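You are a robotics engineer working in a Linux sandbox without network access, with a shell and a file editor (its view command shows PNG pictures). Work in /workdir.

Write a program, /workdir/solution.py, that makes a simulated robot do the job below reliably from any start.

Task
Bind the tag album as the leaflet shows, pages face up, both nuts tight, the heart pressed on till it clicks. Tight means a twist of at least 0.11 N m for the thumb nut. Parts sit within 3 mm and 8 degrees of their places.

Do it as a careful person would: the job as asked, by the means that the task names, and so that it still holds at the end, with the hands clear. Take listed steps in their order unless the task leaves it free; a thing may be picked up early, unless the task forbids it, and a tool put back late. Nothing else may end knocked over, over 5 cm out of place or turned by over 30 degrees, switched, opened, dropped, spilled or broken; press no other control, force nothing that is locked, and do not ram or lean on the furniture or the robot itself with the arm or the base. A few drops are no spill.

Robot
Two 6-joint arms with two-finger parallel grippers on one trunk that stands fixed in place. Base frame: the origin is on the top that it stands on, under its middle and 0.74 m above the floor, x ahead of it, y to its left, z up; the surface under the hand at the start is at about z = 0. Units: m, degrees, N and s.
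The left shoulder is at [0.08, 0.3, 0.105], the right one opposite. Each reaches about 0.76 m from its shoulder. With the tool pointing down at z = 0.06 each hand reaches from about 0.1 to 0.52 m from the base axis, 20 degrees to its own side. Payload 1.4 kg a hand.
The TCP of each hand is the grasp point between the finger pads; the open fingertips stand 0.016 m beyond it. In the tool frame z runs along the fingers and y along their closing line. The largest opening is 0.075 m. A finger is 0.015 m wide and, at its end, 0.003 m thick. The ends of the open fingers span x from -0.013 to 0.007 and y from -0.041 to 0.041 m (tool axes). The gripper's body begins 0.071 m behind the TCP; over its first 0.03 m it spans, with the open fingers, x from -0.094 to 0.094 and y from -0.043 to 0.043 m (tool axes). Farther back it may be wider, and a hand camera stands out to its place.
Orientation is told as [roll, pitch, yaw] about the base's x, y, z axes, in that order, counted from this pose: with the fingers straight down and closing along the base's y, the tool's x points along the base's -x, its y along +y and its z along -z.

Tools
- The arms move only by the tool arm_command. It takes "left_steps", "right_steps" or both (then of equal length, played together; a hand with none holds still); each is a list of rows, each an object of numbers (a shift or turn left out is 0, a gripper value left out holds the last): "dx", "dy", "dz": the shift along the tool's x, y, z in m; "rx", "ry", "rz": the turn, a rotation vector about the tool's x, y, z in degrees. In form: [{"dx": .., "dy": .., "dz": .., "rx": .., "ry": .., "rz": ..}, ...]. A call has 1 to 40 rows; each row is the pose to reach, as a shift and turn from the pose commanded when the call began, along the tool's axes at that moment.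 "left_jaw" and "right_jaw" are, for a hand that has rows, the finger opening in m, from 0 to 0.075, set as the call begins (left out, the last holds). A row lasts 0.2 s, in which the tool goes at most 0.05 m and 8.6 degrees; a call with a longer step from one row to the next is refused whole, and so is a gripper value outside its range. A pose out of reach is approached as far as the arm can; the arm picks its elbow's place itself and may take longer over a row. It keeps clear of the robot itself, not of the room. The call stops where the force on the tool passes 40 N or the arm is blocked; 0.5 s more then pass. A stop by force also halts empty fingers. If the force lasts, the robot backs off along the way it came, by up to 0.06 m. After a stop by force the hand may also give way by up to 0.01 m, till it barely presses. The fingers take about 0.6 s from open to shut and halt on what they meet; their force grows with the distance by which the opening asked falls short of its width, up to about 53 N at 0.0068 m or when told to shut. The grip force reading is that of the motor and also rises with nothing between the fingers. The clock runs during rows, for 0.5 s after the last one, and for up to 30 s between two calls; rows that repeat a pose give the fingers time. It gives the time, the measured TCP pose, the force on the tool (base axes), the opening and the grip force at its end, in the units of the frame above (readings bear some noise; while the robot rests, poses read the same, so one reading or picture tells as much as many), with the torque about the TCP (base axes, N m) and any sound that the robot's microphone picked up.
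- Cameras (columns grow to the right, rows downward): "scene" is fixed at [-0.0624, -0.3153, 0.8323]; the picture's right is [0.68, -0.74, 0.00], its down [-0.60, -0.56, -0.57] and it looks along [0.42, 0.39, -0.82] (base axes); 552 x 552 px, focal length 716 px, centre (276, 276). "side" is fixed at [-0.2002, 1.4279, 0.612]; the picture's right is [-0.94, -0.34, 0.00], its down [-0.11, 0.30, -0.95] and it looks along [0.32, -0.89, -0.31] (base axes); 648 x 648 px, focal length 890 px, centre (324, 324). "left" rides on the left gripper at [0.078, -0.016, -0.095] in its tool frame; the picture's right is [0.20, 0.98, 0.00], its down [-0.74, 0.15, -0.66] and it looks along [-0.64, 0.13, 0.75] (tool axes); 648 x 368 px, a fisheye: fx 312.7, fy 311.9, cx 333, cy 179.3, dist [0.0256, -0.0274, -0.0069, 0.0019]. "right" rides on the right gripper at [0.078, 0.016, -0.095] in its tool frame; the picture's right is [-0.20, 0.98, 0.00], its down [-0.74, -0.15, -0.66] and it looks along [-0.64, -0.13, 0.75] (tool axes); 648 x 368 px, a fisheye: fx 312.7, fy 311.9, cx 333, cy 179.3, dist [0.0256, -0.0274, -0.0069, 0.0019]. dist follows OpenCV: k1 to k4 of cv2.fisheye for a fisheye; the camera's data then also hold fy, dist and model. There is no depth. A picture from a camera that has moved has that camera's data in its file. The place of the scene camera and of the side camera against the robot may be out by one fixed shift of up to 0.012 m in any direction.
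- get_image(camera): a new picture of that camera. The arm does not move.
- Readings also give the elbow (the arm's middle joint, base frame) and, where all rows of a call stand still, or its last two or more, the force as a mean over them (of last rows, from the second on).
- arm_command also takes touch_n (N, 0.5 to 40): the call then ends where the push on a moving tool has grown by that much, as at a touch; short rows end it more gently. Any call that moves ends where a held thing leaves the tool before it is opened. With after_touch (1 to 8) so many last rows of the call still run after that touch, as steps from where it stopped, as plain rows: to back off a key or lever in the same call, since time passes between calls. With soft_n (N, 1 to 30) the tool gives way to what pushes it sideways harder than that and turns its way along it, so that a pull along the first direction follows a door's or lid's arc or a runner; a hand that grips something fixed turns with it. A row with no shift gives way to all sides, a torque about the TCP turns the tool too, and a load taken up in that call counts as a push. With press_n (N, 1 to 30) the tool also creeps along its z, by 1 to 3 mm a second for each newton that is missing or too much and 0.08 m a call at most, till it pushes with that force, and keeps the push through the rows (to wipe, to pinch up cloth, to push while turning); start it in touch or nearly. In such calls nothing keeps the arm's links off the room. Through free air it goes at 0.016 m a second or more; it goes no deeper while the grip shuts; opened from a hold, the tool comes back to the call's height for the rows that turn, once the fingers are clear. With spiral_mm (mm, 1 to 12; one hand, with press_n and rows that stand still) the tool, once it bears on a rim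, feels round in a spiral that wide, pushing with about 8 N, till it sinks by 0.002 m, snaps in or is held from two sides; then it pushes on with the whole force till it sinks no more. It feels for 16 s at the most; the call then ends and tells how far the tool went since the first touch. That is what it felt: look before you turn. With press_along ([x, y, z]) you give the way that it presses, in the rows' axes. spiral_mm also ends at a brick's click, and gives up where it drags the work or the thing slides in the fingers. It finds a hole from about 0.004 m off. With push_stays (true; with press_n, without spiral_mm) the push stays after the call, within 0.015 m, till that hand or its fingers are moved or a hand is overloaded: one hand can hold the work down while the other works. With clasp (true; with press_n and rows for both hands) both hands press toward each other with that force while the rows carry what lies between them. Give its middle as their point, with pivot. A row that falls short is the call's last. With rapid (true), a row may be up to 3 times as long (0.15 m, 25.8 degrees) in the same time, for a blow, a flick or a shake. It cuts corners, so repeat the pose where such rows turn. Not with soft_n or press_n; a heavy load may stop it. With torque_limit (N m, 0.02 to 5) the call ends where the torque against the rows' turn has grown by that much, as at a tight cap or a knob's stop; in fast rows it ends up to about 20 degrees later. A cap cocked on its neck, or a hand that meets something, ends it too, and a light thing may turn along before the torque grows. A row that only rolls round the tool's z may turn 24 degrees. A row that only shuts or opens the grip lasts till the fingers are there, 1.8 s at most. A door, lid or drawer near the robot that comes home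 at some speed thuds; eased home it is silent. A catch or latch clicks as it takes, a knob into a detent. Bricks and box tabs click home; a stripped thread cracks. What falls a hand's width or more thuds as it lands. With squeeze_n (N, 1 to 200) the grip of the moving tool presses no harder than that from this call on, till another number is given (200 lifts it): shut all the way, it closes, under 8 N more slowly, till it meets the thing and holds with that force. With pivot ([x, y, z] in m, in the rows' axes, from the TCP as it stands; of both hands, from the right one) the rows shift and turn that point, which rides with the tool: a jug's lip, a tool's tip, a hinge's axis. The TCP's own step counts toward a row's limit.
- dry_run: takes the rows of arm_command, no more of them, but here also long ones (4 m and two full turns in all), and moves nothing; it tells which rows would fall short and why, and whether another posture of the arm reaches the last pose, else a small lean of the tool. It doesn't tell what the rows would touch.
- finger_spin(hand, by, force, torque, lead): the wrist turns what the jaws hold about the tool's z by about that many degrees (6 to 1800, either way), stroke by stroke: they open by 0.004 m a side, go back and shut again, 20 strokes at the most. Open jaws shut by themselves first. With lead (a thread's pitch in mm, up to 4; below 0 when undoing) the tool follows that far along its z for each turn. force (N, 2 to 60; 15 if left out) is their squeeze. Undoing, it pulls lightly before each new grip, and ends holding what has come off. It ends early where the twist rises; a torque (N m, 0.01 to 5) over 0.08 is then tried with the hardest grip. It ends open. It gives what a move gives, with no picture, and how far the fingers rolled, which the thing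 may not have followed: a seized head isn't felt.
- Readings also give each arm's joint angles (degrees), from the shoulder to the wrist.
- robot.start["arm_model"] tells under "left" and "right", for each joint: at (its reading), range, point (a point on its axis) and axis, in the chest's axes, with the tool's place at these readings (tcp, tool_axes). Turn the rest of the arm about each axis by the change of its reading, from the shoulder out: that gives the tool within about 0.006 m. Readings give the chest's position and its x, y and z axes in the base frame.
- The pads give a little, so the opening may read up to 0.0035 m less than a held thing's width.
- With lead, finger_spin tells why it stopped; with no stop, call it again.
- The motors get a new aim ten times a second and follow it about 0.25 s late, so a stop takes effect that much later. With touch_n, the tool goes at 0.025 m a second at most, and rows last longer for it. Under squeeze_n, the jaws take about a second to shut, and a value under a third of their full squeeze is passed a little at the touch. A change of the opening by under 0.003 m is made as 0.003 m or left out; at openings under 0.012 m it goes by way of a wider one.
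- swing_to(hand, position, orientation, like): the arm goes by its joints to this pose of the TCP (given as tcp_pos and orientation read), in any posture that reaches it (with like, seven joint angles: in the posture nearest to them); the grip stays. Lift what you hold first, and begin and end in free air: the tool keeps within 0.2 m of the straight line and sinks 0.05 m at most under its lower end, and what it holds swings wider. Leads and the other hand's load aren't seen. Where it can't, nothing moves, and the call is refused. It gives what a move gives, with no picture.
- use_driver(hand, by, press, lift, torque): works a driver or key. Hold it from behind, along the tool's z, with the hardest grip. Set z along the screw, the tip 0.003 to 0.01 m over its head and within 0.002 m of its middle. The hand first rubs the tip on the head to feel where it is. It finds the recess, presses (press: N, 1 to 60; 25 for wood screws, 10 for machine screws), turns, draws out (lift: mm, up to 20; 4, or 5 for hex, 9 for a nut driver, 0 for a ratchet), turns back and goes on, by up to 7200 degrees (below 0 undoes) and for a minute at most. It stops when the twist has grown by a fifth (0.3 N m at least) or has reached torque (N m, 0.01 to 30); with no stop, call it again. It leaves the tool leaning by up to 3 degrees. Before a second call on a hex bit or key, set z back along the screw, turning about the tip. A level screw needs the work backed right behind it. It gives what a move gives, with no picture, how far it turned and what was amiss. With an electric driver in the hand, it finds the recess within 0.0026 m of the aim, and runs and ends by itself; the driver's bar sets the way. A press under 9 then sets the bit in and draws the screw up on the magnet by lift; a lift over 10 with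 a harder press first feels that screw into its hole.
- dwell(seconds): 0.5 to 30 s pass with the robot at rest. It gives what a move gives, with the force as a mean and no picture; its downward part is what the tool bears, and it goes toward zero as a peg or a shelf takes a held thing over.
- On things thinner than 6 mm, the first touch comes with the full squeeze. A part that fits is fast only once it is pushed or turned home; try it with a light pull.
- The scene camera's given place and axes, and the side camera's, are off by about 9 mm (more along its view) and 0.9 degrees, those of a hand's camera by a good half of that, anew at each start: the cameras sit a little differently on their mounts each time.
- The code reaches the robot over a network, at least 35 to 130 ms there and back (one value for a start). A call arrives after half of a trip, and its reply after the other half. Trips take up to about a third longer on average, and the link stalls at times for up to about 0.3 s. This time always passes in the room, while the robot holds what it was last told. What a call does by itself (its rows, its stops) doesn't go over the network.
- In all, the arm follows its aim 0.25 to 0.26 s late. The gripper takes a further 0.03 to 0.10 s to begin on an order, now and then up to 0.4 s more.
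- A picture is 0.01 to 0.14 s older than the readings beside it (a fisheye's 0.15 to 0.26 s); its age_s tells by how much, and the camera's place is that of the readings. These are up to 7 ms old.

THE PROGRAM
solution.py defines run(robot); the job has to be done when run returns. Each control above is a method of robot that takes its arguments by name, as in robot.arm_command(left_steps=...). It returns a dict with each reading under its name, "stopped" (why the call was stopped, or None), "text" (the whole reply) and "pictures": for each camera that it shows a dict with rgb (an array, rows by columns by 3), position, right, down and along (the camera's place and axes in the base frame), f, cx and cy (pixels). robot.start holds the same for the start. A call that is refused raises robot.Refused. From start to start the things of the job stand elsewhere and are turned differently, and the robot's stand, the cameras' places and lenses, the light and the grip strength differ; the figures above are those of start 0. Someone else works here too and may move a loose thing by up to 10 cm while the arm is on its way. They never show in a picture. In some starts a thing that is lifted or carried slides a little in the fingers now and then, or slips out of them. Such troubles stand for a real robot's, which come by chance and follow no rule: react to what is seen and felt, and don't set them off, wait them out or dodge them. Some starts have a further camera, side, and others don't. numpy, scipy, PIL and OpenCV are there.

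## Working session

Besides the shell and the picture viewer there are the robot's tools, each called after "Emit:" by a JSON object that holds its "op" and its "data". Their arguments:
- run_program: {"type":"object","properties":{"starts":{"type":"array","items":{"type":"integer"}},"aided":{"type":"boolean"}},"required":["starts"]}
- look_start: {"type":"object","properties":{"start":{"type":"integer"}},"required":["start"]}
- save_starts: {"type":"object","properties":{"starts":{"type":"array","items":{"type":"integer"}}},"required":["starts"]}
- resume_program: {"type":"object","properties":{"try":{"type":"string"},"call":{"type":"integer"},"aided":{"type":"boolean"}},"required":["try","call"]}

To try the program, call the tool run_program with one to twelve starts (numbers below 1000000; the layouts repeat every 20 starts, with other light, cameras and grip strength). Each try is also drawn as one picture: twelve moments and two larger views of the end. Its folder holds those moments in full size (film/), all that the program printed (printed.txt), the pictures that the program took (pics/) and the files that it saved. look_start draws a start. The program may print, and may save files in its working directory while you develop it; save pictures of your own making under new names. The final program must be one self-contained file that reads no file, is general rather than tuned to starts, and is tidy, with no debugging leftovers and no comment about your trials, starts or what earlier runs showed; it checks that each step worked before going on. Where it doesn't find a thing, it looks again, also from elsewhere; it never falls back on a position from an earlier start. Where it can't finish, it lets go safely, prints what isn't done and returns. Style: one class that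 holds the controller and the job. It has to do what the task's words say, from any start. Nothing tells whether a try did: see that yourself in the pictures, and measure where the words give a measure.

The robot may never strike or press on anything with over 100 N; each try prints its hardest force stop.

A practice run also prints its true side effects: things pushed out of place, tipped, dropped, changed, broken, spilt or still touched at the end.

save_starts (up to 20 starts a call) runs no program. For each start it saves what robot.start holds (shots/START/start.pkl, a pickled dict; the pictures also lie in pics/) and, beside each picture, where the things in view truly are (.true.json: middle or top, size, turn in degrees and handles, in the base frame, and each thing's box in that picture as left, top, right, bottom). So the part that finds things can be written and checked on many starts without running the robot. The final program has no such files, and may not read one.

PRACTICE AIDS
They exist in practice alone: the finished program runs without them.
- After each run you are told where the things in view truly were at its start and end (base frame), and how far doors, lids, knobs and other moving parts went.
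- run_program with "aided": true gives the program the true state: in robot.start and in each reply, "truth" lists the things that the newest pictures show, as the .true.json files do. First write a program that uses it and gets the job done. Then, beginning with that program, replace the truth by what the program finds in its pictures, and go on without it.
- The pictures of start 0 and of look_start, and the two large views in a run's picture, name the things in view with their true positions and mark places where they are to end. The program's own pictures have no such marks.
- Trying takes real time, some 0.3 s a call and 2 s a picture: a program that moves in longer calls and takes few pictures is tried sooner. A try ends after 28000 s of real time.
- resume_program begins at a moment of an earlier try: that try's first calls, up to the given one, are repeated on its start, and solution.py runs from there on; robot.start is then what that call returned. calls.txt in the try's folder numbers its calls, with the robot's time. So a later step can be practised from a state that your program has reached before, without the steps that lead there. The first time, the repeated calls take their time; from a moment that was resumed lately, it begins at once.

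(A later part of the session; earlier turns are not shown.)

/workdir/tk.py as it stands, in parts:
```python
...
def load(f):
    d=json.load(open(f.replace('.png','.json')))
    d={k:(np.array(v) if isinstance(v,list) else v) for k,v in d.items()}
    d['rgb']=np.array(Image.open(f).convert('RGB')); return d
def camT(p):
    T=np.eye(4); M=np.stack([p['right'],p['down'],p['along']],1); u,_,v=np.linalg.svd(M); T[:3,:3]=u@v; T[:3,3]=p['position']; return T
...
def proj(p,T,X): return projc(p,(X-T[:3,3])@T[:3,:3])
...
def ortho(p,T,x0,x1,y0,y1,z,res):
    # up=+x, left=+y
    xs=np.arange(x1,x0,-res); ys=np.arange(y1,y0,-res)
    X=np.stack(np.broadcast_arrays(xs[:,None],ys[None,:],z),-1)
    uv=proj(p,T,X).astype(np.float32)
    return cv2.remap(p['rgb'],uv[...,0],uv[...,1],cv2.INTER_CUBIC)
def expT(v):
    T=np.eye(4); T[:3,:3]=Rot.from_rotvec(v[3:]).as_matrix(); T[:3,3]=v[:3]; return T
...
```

View /workdir/v/a.png

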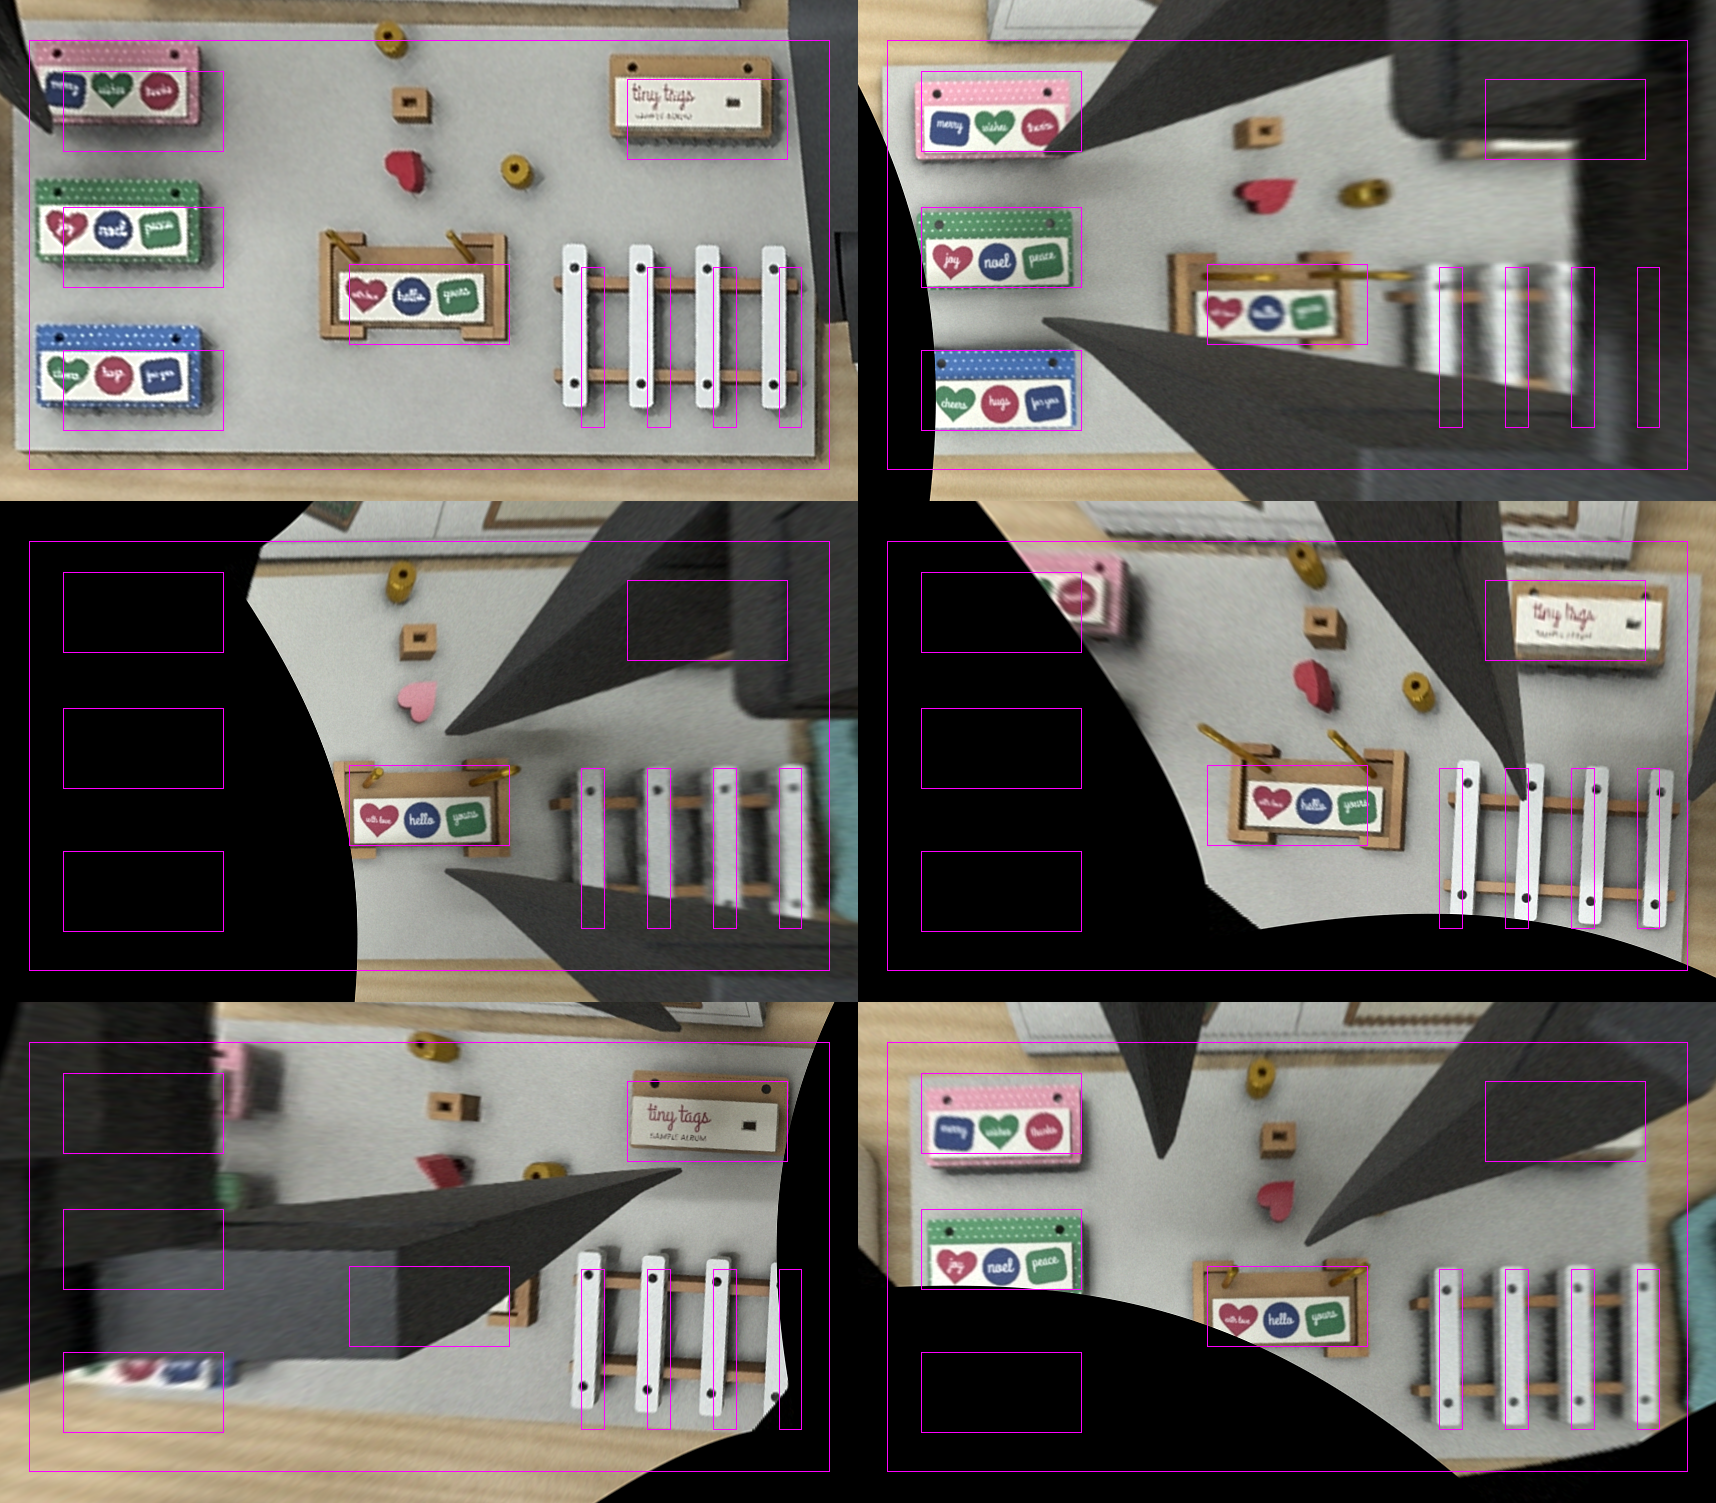

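```bash
cd /workdir; cat > t2.py <<'EOF'
from tk import *
from scipy.optimize import least_squares
P='runs/002_start0/pics/'
def pnp(p,uv,X):
    T0=camT(p)
    r=least_squares(lambda v:np.r_[(proj(p,T0@expT(v),np.array(X))-uv).ravel(),v*10],np.zeros(6),loss='soft_l1')
    print(np.round(r.x[:3]*1000,1),np.round(np.degrees(r.x[3:]),2),np.abs(r.fun).max()); return T0@expT(r.x)
def back(p,q,ox,oy):
    q=np.array(q,float); X=np.c_[0.55-(q[:,1]-oy)*0.0007,0.37-(q[:,0]-ox)*0.0007,np.full(len(q),0.023)]
    return proj(p,camT(p),X)
def dark(p,uv,r=7):
    g=cv2.GaussianBlur(p['rgb'].astype(np.float32).mean(2),(0,0),1.5); o=[]
    for u,v in np.round(uv).astype(int):
        w=g[max(v-r,0):v+r+1,u-r:u+r+1]; m=np.clip(np.percentile(w,30)-w,0,None); yy,xx=np.mgrid[max(v-r,0):v+r+1,u-r:u+r+1]
        o.append([(m*xx).sum()/m.sum(),(m*yy).sum()/m.sum()])
    return np.array(o)
def H(x,y,z=0.022): return [[x+.02,y+.041,z],[x+.02,y-.041,z]]
def S(y): return [[.348,y,.023],[.266,y,.023]]
out=[]
def show(p,T,cx,cy,z):
    res=0.00015; im=ortho(p,T,cx-0.045,cx+0.045,cy-0.072,cy+0.072,z,res).copy()
    for i in range(-7,8):
        c=int(round((0.072-i*0.01)/res)); im[::4,c]=(255,0,255) if i else (0,0,0)
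    for i in range(-4,5):
        c=int(round((0.045-i*0.01)/res)); im[c,::4]=(255,0,255) if i else (0,0,0)
    out.append(im[:600,:960])
p=load(P+'027_left.png')
uv=dark(p,back(p,[(937,93),(1047,92),(939,224),(1050,223),(942,363),(1053,362)],858,0))
T=pnp(p,uv,H(.472,.27)+H(.377,.27)+H(.277,.27))
for x in(.472,.377,.277): show(p,T,x,.27,.0255)
p=load(P+'037_right.png')
uv=dark(p,back(p,[(1468,783),(1462,895),(1532,786),(1526,898),(1596,789),(1590,901),(1661,792),(1655,904)],858,501))
T=pnp(p,uv,S(-.045)+S(-.091)+S(-.137)+S(-.183)); show(p,T,.337,.07,.018); 
p=load(P+'044_right.png')
uv=dark(p,back(p,[(655,1083),(766,1089),(588,1275),(583,1386),(652,1278),(647,1390),(717,1281),(711,1393)],0,1002))
T=pnp(p,uv,H(.467,-.125)+S(-.045)+S(-.091)+S(-.137)); show(p,T,.467,-.125,.028)
p=load(P+'005_left.png')
uv=dark(p,back(p,[(947,1100),(1058,1098),(949,1231),(1060,1229),(1447,1290),(1448,1403),(1513,1289),(1513,1402)],858,1002))
T=pnp(p,uv,H(.472,.27)+H(.377,.27)+S(-.045)+S(-.091)); show(p,T,.337,.07,.018)
Image.fromarray(np.vstack([np.hstack(out[i:i+2]) for i in(0,2,4)])).save('v/a.png')
EOF
python3 t2.py
```

```text
[ 1.6  0.5 -3.1] [-1.2  -0.15  0.89] 1.3877121517842284
[ 1.1 -7.2 -9. ] [-1.59  2.19 -1.87] 1.4352132945912786
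[-1.9 -2.5 -3.7] [-0.77  2.63 -1.71] 1.7562298381886308
[-2.5  4.7 -1. ] [ 0.49 -0.15  1.2 ] 2.930475612063489
```

View /workdir/v/a.png

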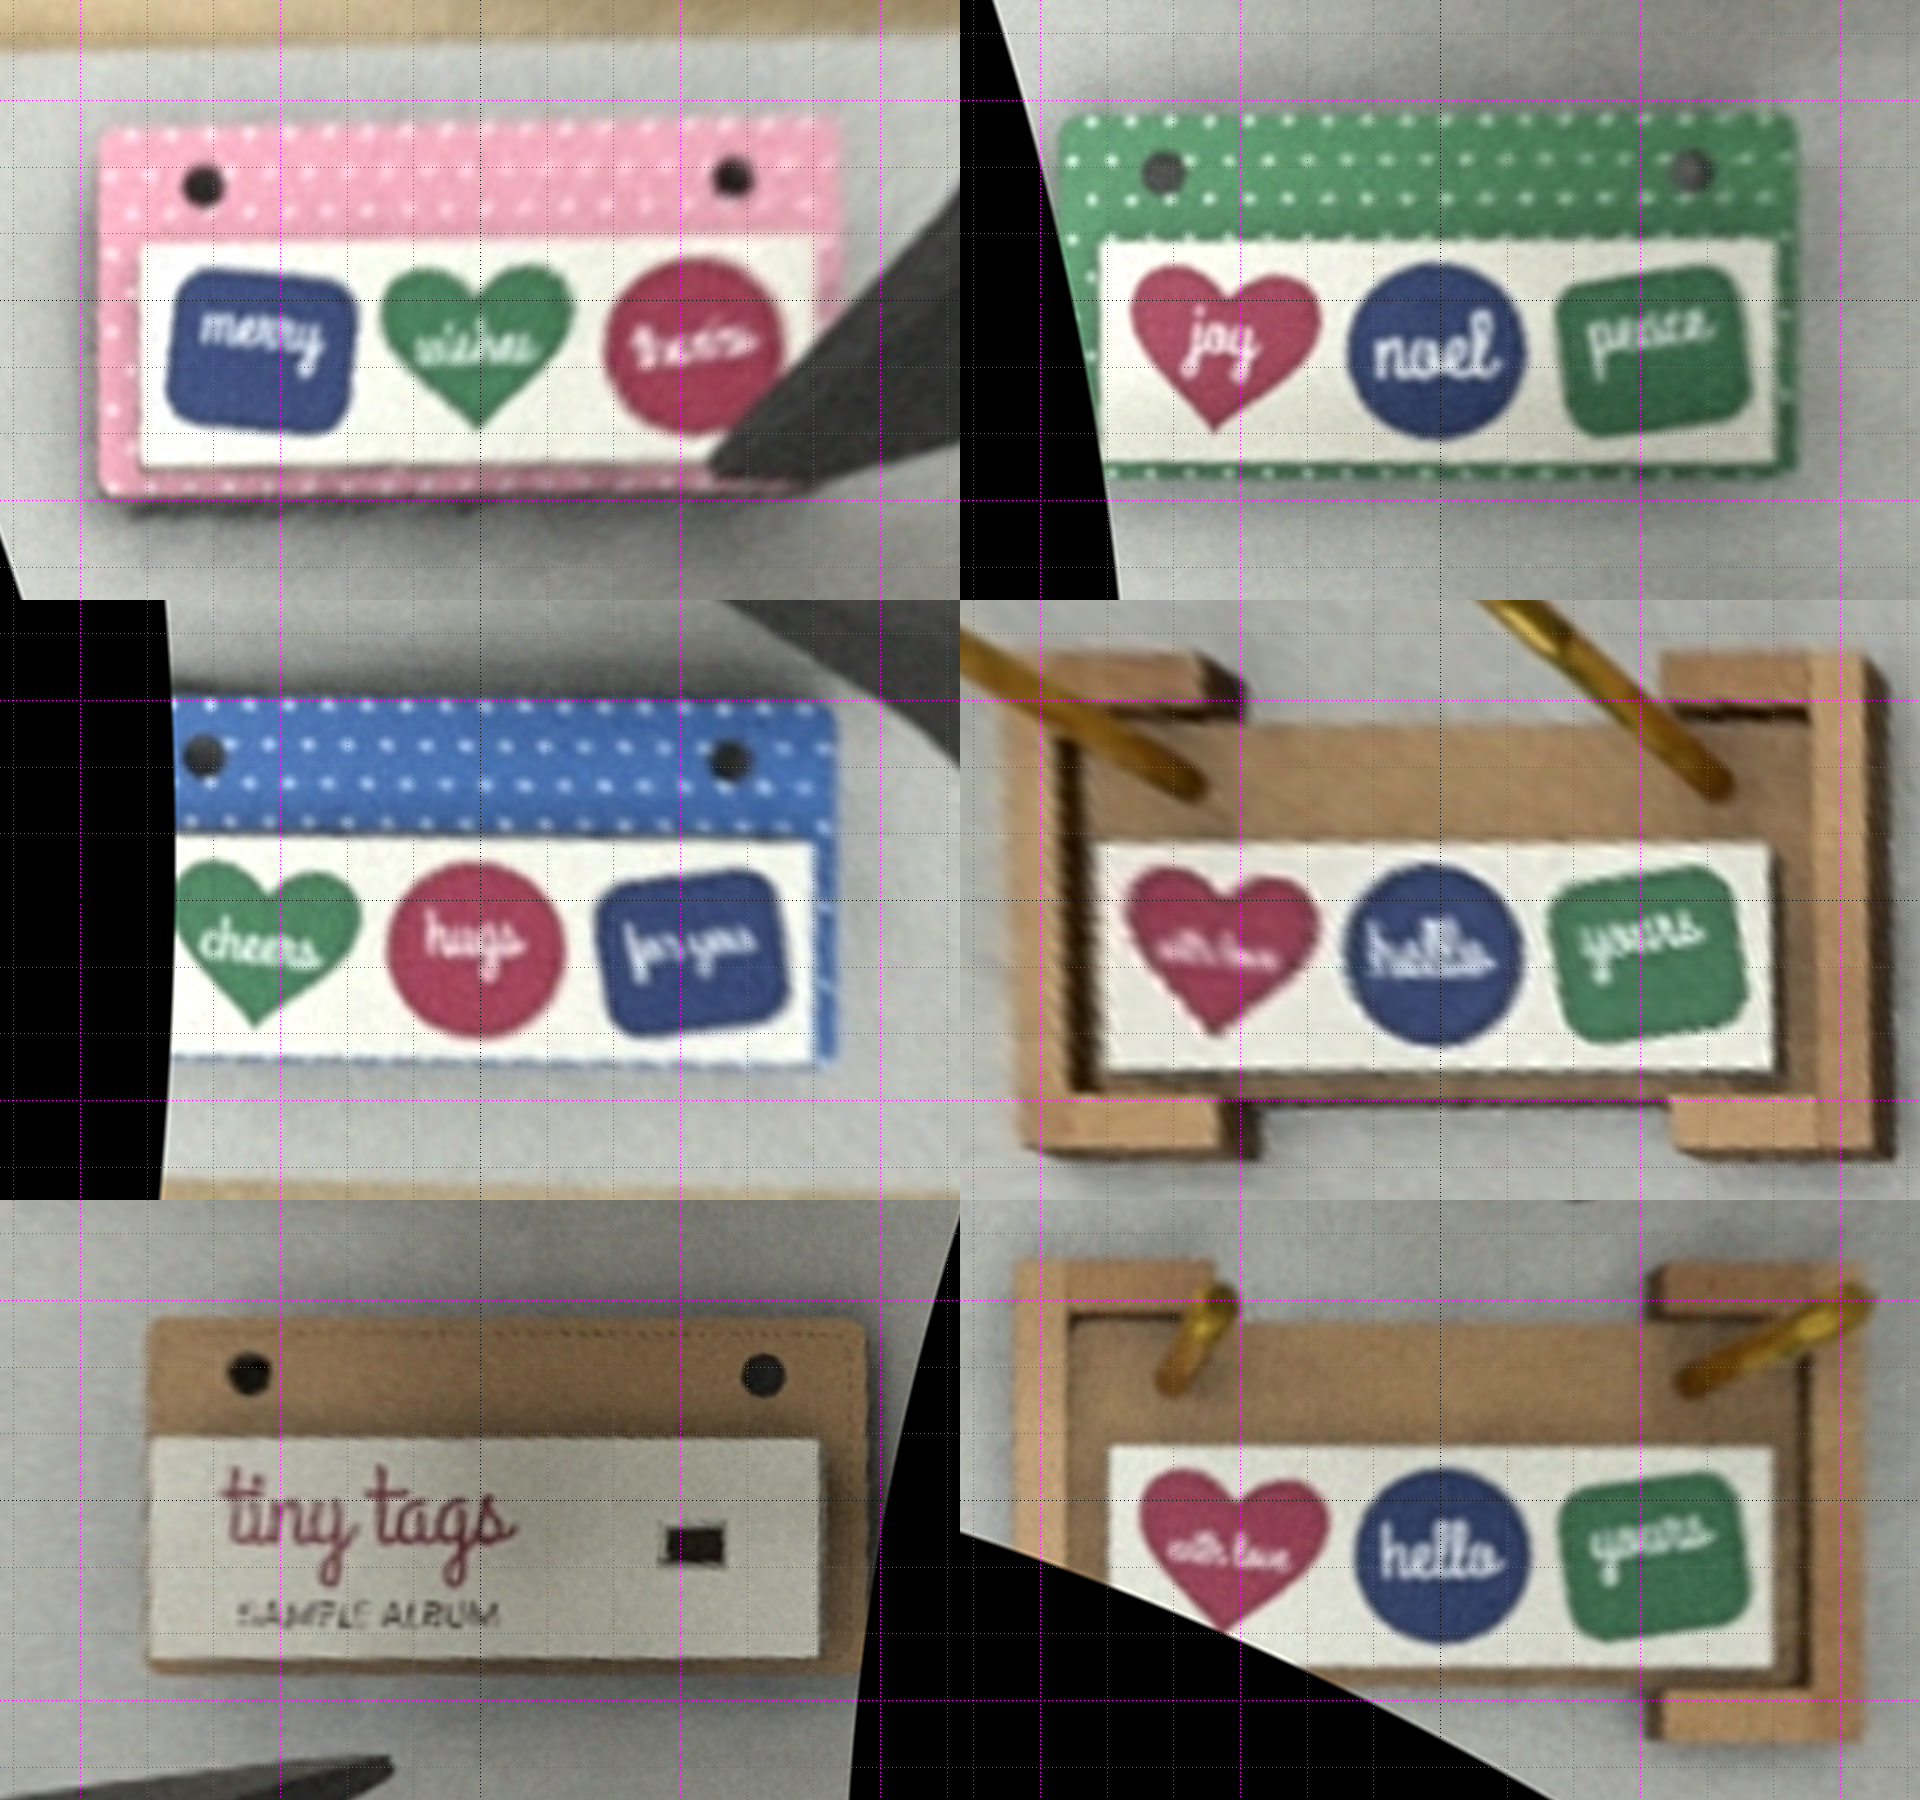

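```bash
cd /workdir; cat > solution.py <<'EOF'
import numpy as np, time, pickle
from scipy.spatial.transform import Rotation as Rot
R0=np.diag([-1.,1,-1])
def rpy(R): return Rot.from_matrix(R@R0.T).as_euler('xyz',degrees=True)
def mat(o): return Rot.from_euler('xyz',o,degrees=True).as_matrix()@R0
def run(robot):
    log=[]
    rng=np.random.default_rng(1)
    tr={t['name']:t for t in robot.start['truth']}
    fc=np.array(tr['album front cover']['centre']); B=np.array([fc[0]-0.095,fc[1]+0.195,0])
    def snap(h,r,tag):
        g=robot.get_image(camera=h)
        log.append(dict(h=h,tag=tag,r={k:v for k,v in r.items() if k not in('pictures','truth')},pic=g['pictures'][h]))
    def look(h,p,yaw,lean=0,side=0):
        R=Rot.from_euler('ZYX',[yaw,-lean,side],degrees=True).as_matrix()@R0
        try: r=robot.swing_to(hand=h,position=list(map(float,B+p)),orientation=list(map(float,rpy(R))))
        except robot.Refused as e:
            print('refused',h,p,yaw,lean); return
        r=robot.dwell(seconds=0.5); snap(h,r,(p,yaw,lean))
    for h,s in(('left',1),('right',-1)):
        look(h,[0.0,0.03+0.15*s if s>0 else -0.17,0.13],0)
        for w in(0.056,0.035,0.016,0.0,0.075):
            r=robot.arm_command(**{h+'_steps':[{}]*5,h+'_jaw':w}); snap(h,r,('jaw',w))
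        if s>0:
            for x in(-0.095,0.005,0.1):
                look(h,[x,0.2,0.1],-90); look(h,[x,0.21,0.06],-90); look(h,[x+0.01,0.2,0.07],0,-10)
        else:
            for y in(-0.115,-0.2): look(h,[-0.065,y,0.06],0); look(h,[-0.065,y,0.06],0,20); look(h,[-0.065,y,0.08],70)
            look(h,[0.095,-0.195,0.07],90); look(h,[0.095,-0.195,0.055],90,20); look(h,[0.1,-0.195,0.07],0,5); look(h,[0.08,-0.16,0.07],40,5)
        look(h,[-0.035,0.05*s,0.13],-90*s,15)
        for k in range(14):
            look(h,list(np.round([-0.025+rng.uniform(-.02,.02),rng.uniform(-.02,.03)*s,rng.uniform(0.078,0.11)],3)),round(-90*s+rng.uniform(-5,5) if k<9 else -s*rng.uniform(0,70)),(0 if s>0 else 15) if k%3 else 25)
        look(h,[0.05,0.0,0.07],-30*s,20)
        look(h,[-0.02,0.22*s,0.15],0)
    pickle.dump(dict(B=B,log=log,model=robot.start['arm_model']),open('log.pkl','wb'))
EOF
```

```text
(no output)
```

Emit:
{"op": "run_program", "data": {"starts": [0,8,4], "aided": true}}

```text
start 0: the program ran to its end; ended at 146 s after 183 calls; force stops 0; side effects: none; picture: runs/003_start0/film.png
truly, at the start (base frame, m): spine strip middle [0.307, -0.045, 0.021], turned 0.0 degrees; album page middle [0.377, 0.27, 0.022], turned -90.0 degrees; spine strip middle [0.307, -0.091, 0.021], turned 0.0 degrees; album page middle [0.277, 0.27, 0.022], turned -90.0 degrees; spine strip middle [0.307, -0.137, 0.021], turned 0.0 degrees; album page middle [0.472, 0.27, 0.022], turned -90.0 degrees; spine strip middle [0.307, -0.183, 0.021], turned 0.0 degrees; album front cover middle [0.467, -0.125, 0.023], turned -90.0 degrees; thumb nut middle [0.415, -0.004, 0.017], turned -146.0 degrees; thumb nut middle [0.505, 0.083, 0.017], turned 89.0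 degrees; heart brad middle [0.417, 0.07, 0.018], turned 41.0 degrees; folded teal t-shirt middle [0.332, -0.334, 0.03], turned -89.0 degrees; folded teal t-shirt middle [0.338, -0.329, 0.01], turned -91.0 degrees; yellow t-shirt middle [0.364, 0.483, 0.037], its own corners (two of the hem, then the upper outer ends) [[0.378, 0.434, 0.005], [0.318, 0.452, 0.006], [0.277, 0.481, 0.005], [0.377, 0.518, 0.006]], the middle of its top edge [0.318, 0.465, 0.051], 18% lying open; t-shirt basket middle [0.352, 0.48, 0.033], turned 0.0 degrees; album kit board middle [0.372, 0.07, 0.01], turned -90.0 degrees
truly, at the end (base frame, m): spine strip middle [0.307, -0.045, 0.021], turned 0.0 degrees; album page middle [0.377, 0.27, 0.022], turned -90.0 degrees; spine strip middle [0.307, -0.091, 0.021], turned 0.0 degrees; album page middle [0.277, 0.27, 0.022], turned -90.0 degrees; spine strip middle [0.307, -0.137, 0.021], turned 0.0 degrees; album page middle [0.472, 0.27, 0.022], turned -90.0 degrees; spine strip middle [0.307, -0.183, 0.021], turned 0.0 degrees; album front cover middle [0.467, -0.125, 0.023], turned -90.0 degrees; thumb nut middle [0.415, -0.004, 0.017], turned -146.0 degrees; thumb nut middle [0.505, 0.083, 0.017], turned 89.0 degrees; heart brad middle [0.417, 0.07, 0.018], turned 41.0 degrees; folded teal t-shirt middle [0.332, -0.334, 0.03], turned -89.0 degrees; yellow t-shirt middle [0.364, 0.483, 0.037], its own corners (two of the hem, then the upper outer ends) [[0.378, 0.434, 0.005], [0.318, 0.452, 0.006], [0.277, 0.481, 0.005], [0.377, 0.518, 0.006]], the middle of its top edge [0.318, 0.465, 0.051], 18% lying open; folded teal t-shirt middle [0.338, -0.329, 0.01], turned -91.0 degrees; t-shirt basket middle [0.352, 0.48, 0.033], turned 0.0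 degrees; album back cover middle [0.337, 0.07, 0.029], turned -90.0 degrees
refused left [0.11, 0.2, 0.07] 0 -10

start 8: the program ran to its end; ended at 136 s after 185 calls; force stops 0; side effects: none; picture: runs/003_start8/film.png
truly, at the start (base frame, m): spine strip middle [0.257, -0.095, 0.021], turned 0.0 degrees; album page middle [0.327, 0.22, 0.022], turned -90.0 degrees; spine strip middle [0.257, -0.141, 0.021], turned 0.0 degrees; album page middle [0.227, 0.22, 0.022], turned -90.0 degrees; spine strip middle [0.257, -0.187, 0.021], turned 0.0 degrees; album page middle [0.422, 0.22, 0.022], turned -90.0 degrees; spine strip middle [0.257, -0.233, 0.021], turned 0.0 degrees; album front cover middle [0.417, -0.175, 0.023], turned -90.0 degrees; thumb nut middle [0.397, -0.006, 0.017], turned -129.0 degrees; thumb nut middle [0.433, -0.08, 0.017], turned -164.0 degrees; heart brad middle [0.454, -0.033, 0.018], turned -125.0 degrees; folded teal t-shirt middle [0.282, -0.384, 0.03], turned -89.0 degrees; yellow t-shirt middle [0.314, 0.433, 0.037], its own corners (two of the hem, then the upper outer ends) [[0.328, 0.384, 0.005], [0.268, 0.402, 0.006], [0.227, 0.431, 0.005], [0.327, 0.468, 0.006]], the middle of its top edge [0.268, 0.415, 0.051], 18% lying open; folded teal t-shirt middle [0.288, -0.379, 0.01], turned -91.0 degrees; t-shirt basket middle [0.302, 0.43, 0.033], turned 0.0 degrees; album kit board middle [0.322, 0.02, 0.01], turned -90.0 degrees
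truly, at the end (base frame, m): spine strip middle [0.257, -0.095, 0.021], turned 0.0 degrees; album page middle [0.327, 0.22, 0.022], turned -90.0 degrees; spine strip middle [0.257, -0.141, 0.021], turned 0.0 degrees; album page middle [0.227, 0.22, 0.022], turned -90.0 degrees; spine strip middle [0.257, -0.187, 0.021], turned 0.0 degrees; album page middle [0.422, 0.22, 0.022], turned -90.0 degrees; spine strip middle [0.257, -0.233, 0.021], turned 0.0 degrees; album front cover middle [0.417, -0.175, 0.023], turned -90.0 degrees; thumb nut middle [0.365, -0.074, 0.017], turned -124.0 degrees; thumb nut middle [0.433, -0.08, 0.017], turned -164.0 degrees; heart brad middle [0.454, -0.033, 0.018], turned -125.0 degrees; folded teal t-shirt middle [0.282, -0.384, 0.03], turned -89.0 degrees; yellow t-shirt middle [0.314, 0.433, 0.037], its own corners (two of the hem, then the upper outer ends) [[0.328, 0.384, 0.005], [0.268, 0.402, 0.006], [0.227, 0.431, 0.005], [0.327, 0.468, 0.006]], the middle of its top edge [0.268, 0.415, 0.051], 18% lying open; folded teal t-shirt middle [0.288, -0.379, 0.01], turned -91.0 degrees; t-shirt basket middle [0.302, 0.43, 0.033], turned 0.0 degrees; album back cover middle [0.287, 0.02, 0.029], turned -90.0 degrees

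start 4: the program ran to its end; ended at 149 s after 183 calls; force stops 0; side effects: none; picture: runs/003_start4/film.png
truly, at the start (base frame, m): spine strip middle [0.207, 0.005, 0.021], turned 0.0 degrees; album page middle [0.277, 0.32, 0.022], turned -90.0 degrees; spine strip middle [0.207, -0.041, 0.021], turned 0.0 degrees; album page middle [0.177, 0.32, 0.022], turned -90.0 degrees; spine strip middle [0.207, -0.087, 0.021], turned 0.0 degrees; album page middle [0.372, 0.32, 0.022], turned -90.0 degrees; spine strip middle [0.207, -0.133, 0.021], turned 0.0 degrees; album front cover middle [0.367, -0.075, 0.023], turned -90.0 degrees; thumb nut middle [0.336, 0.147, 0.017], turned 89.0 degrees; thumb nut middle [0.311, 0.101, 0.017], turned 81.0 degrees; heart brad middle [0.409, 0.044, 0.018], turned 2.0 degrees; folded teal t-shirt middle [0.232, -0.284, 0.03], turned -89.0 degrees; folded teal t-shirt middle [0.238, -0.279, 0.01], turned -91.0 degrees; album leaflet middle [0.549, 0.112, 0.133], turned -89.0 degrees; album kit board middle [0.272, 0.12, 0.01], turned -90.0 degrees; album back cover middle [0.237, 0.12, 0.029], turned -90.0 degrees
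truly, at the end (base frame, m): spine strip middle [0.207, 0.005, 0.021], turned 0.0 degrees; album page middle [0.277, 0.32, 0.022], turned -90.0 degrees; spine strip middle [0.207, -0.041, 0.021], turned 0.0 degrees; album page middle [0.177, 0.32, 0.022], turned -90.0 degrees; spine strip middle [0.207, -0.087, 0.021], turned 0.0 degrees; album page middle [0.372, 0.32, 0.022], turned -90.0 degrees; spine strip middle [0.207, -0.133, 0.021], turned 0.0 degrees; album front cover middle [0.367, -0.075, 0.023], turned -90.0 degrees; thumb nut middle [0.336, 0.147, 0.017], turned 89.0 degrees; thumb nut middle [0.311, 0.101, 0.017], turned 81.0 degrees; heart brad middle [0.409, 0.044, 0.018], turned 2.0 degrees; yellow t-shirt middle [0.264, 0.533, 0.037], its own corners (two of the hem, then the upper outer ends) [[0.278, 0.484, 0.005], [0.218, 0.502, 0.006], [0.177, 0.531, 0.005], [0.277, 0.568, 0.006]], the middle of its top edge [0.218, 0.515, 0.051], 18% lying open; folded teal t-shirt middle [0.232, -0.284, 0.03], turned -89.0 degrees; t-shirt basket middle [0.252, 0.53, 0.033], turned 0.0 degrees; folded teal t-shirt middle [0.238, -0.279, 0.01], turned -91.0 degrees; album back cover middle [0.237, 0.12, 0.029], turned -90.0 degrees
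refused left [-0.095, 0.21, 0.06] -90 0
```

```bash
cd /workdir; ls runs/003_start0; python3 -c "
import pickle,numpy as np
from PIL import Image
L=pickle.load(open('runs/003_start0/log.pkl','rb'))['log']
s=[e for e in L if e['tag'][0]=='jaw']
for e in s: print(e['h'],e['tag'],e['r'][e['h']+'_gripper_width'])
g=lambda a:(255*(a/255.)**0.6).astype(np.uint8)
W=np.vstack([np.hstack([g(s[i]['pic']['rgb'][90:,80:570]) for i in r]) for r in([4,9],[1,6],[2,7],[3,8])])
Image.fromarray(W).resize((int(W.shape[1]*1.6),int(W.shape[0]*1.6)),Image.BICUBIC).save('v/a.png')
"
```

```text
calls.txt
film
film.png
log.pkl
pics
printed.txt
solution.py
left ('jaw', 0.056) 0.0559
left ('jaw', 0.035) 0.0351
left ('jaw', 0.016) 0.0159
left ('jaw', 0.0) 0.0
left ('jaw', 0.075) 0.0745
right ('jaw', 0.056) 0.0559
right ('jaw', 0.035) 0.0351
right ('jaw', 0.016) 0.0159
right ('jaw', 0.0) 0.0
right ('jaw', 0.075) 0.0751
```

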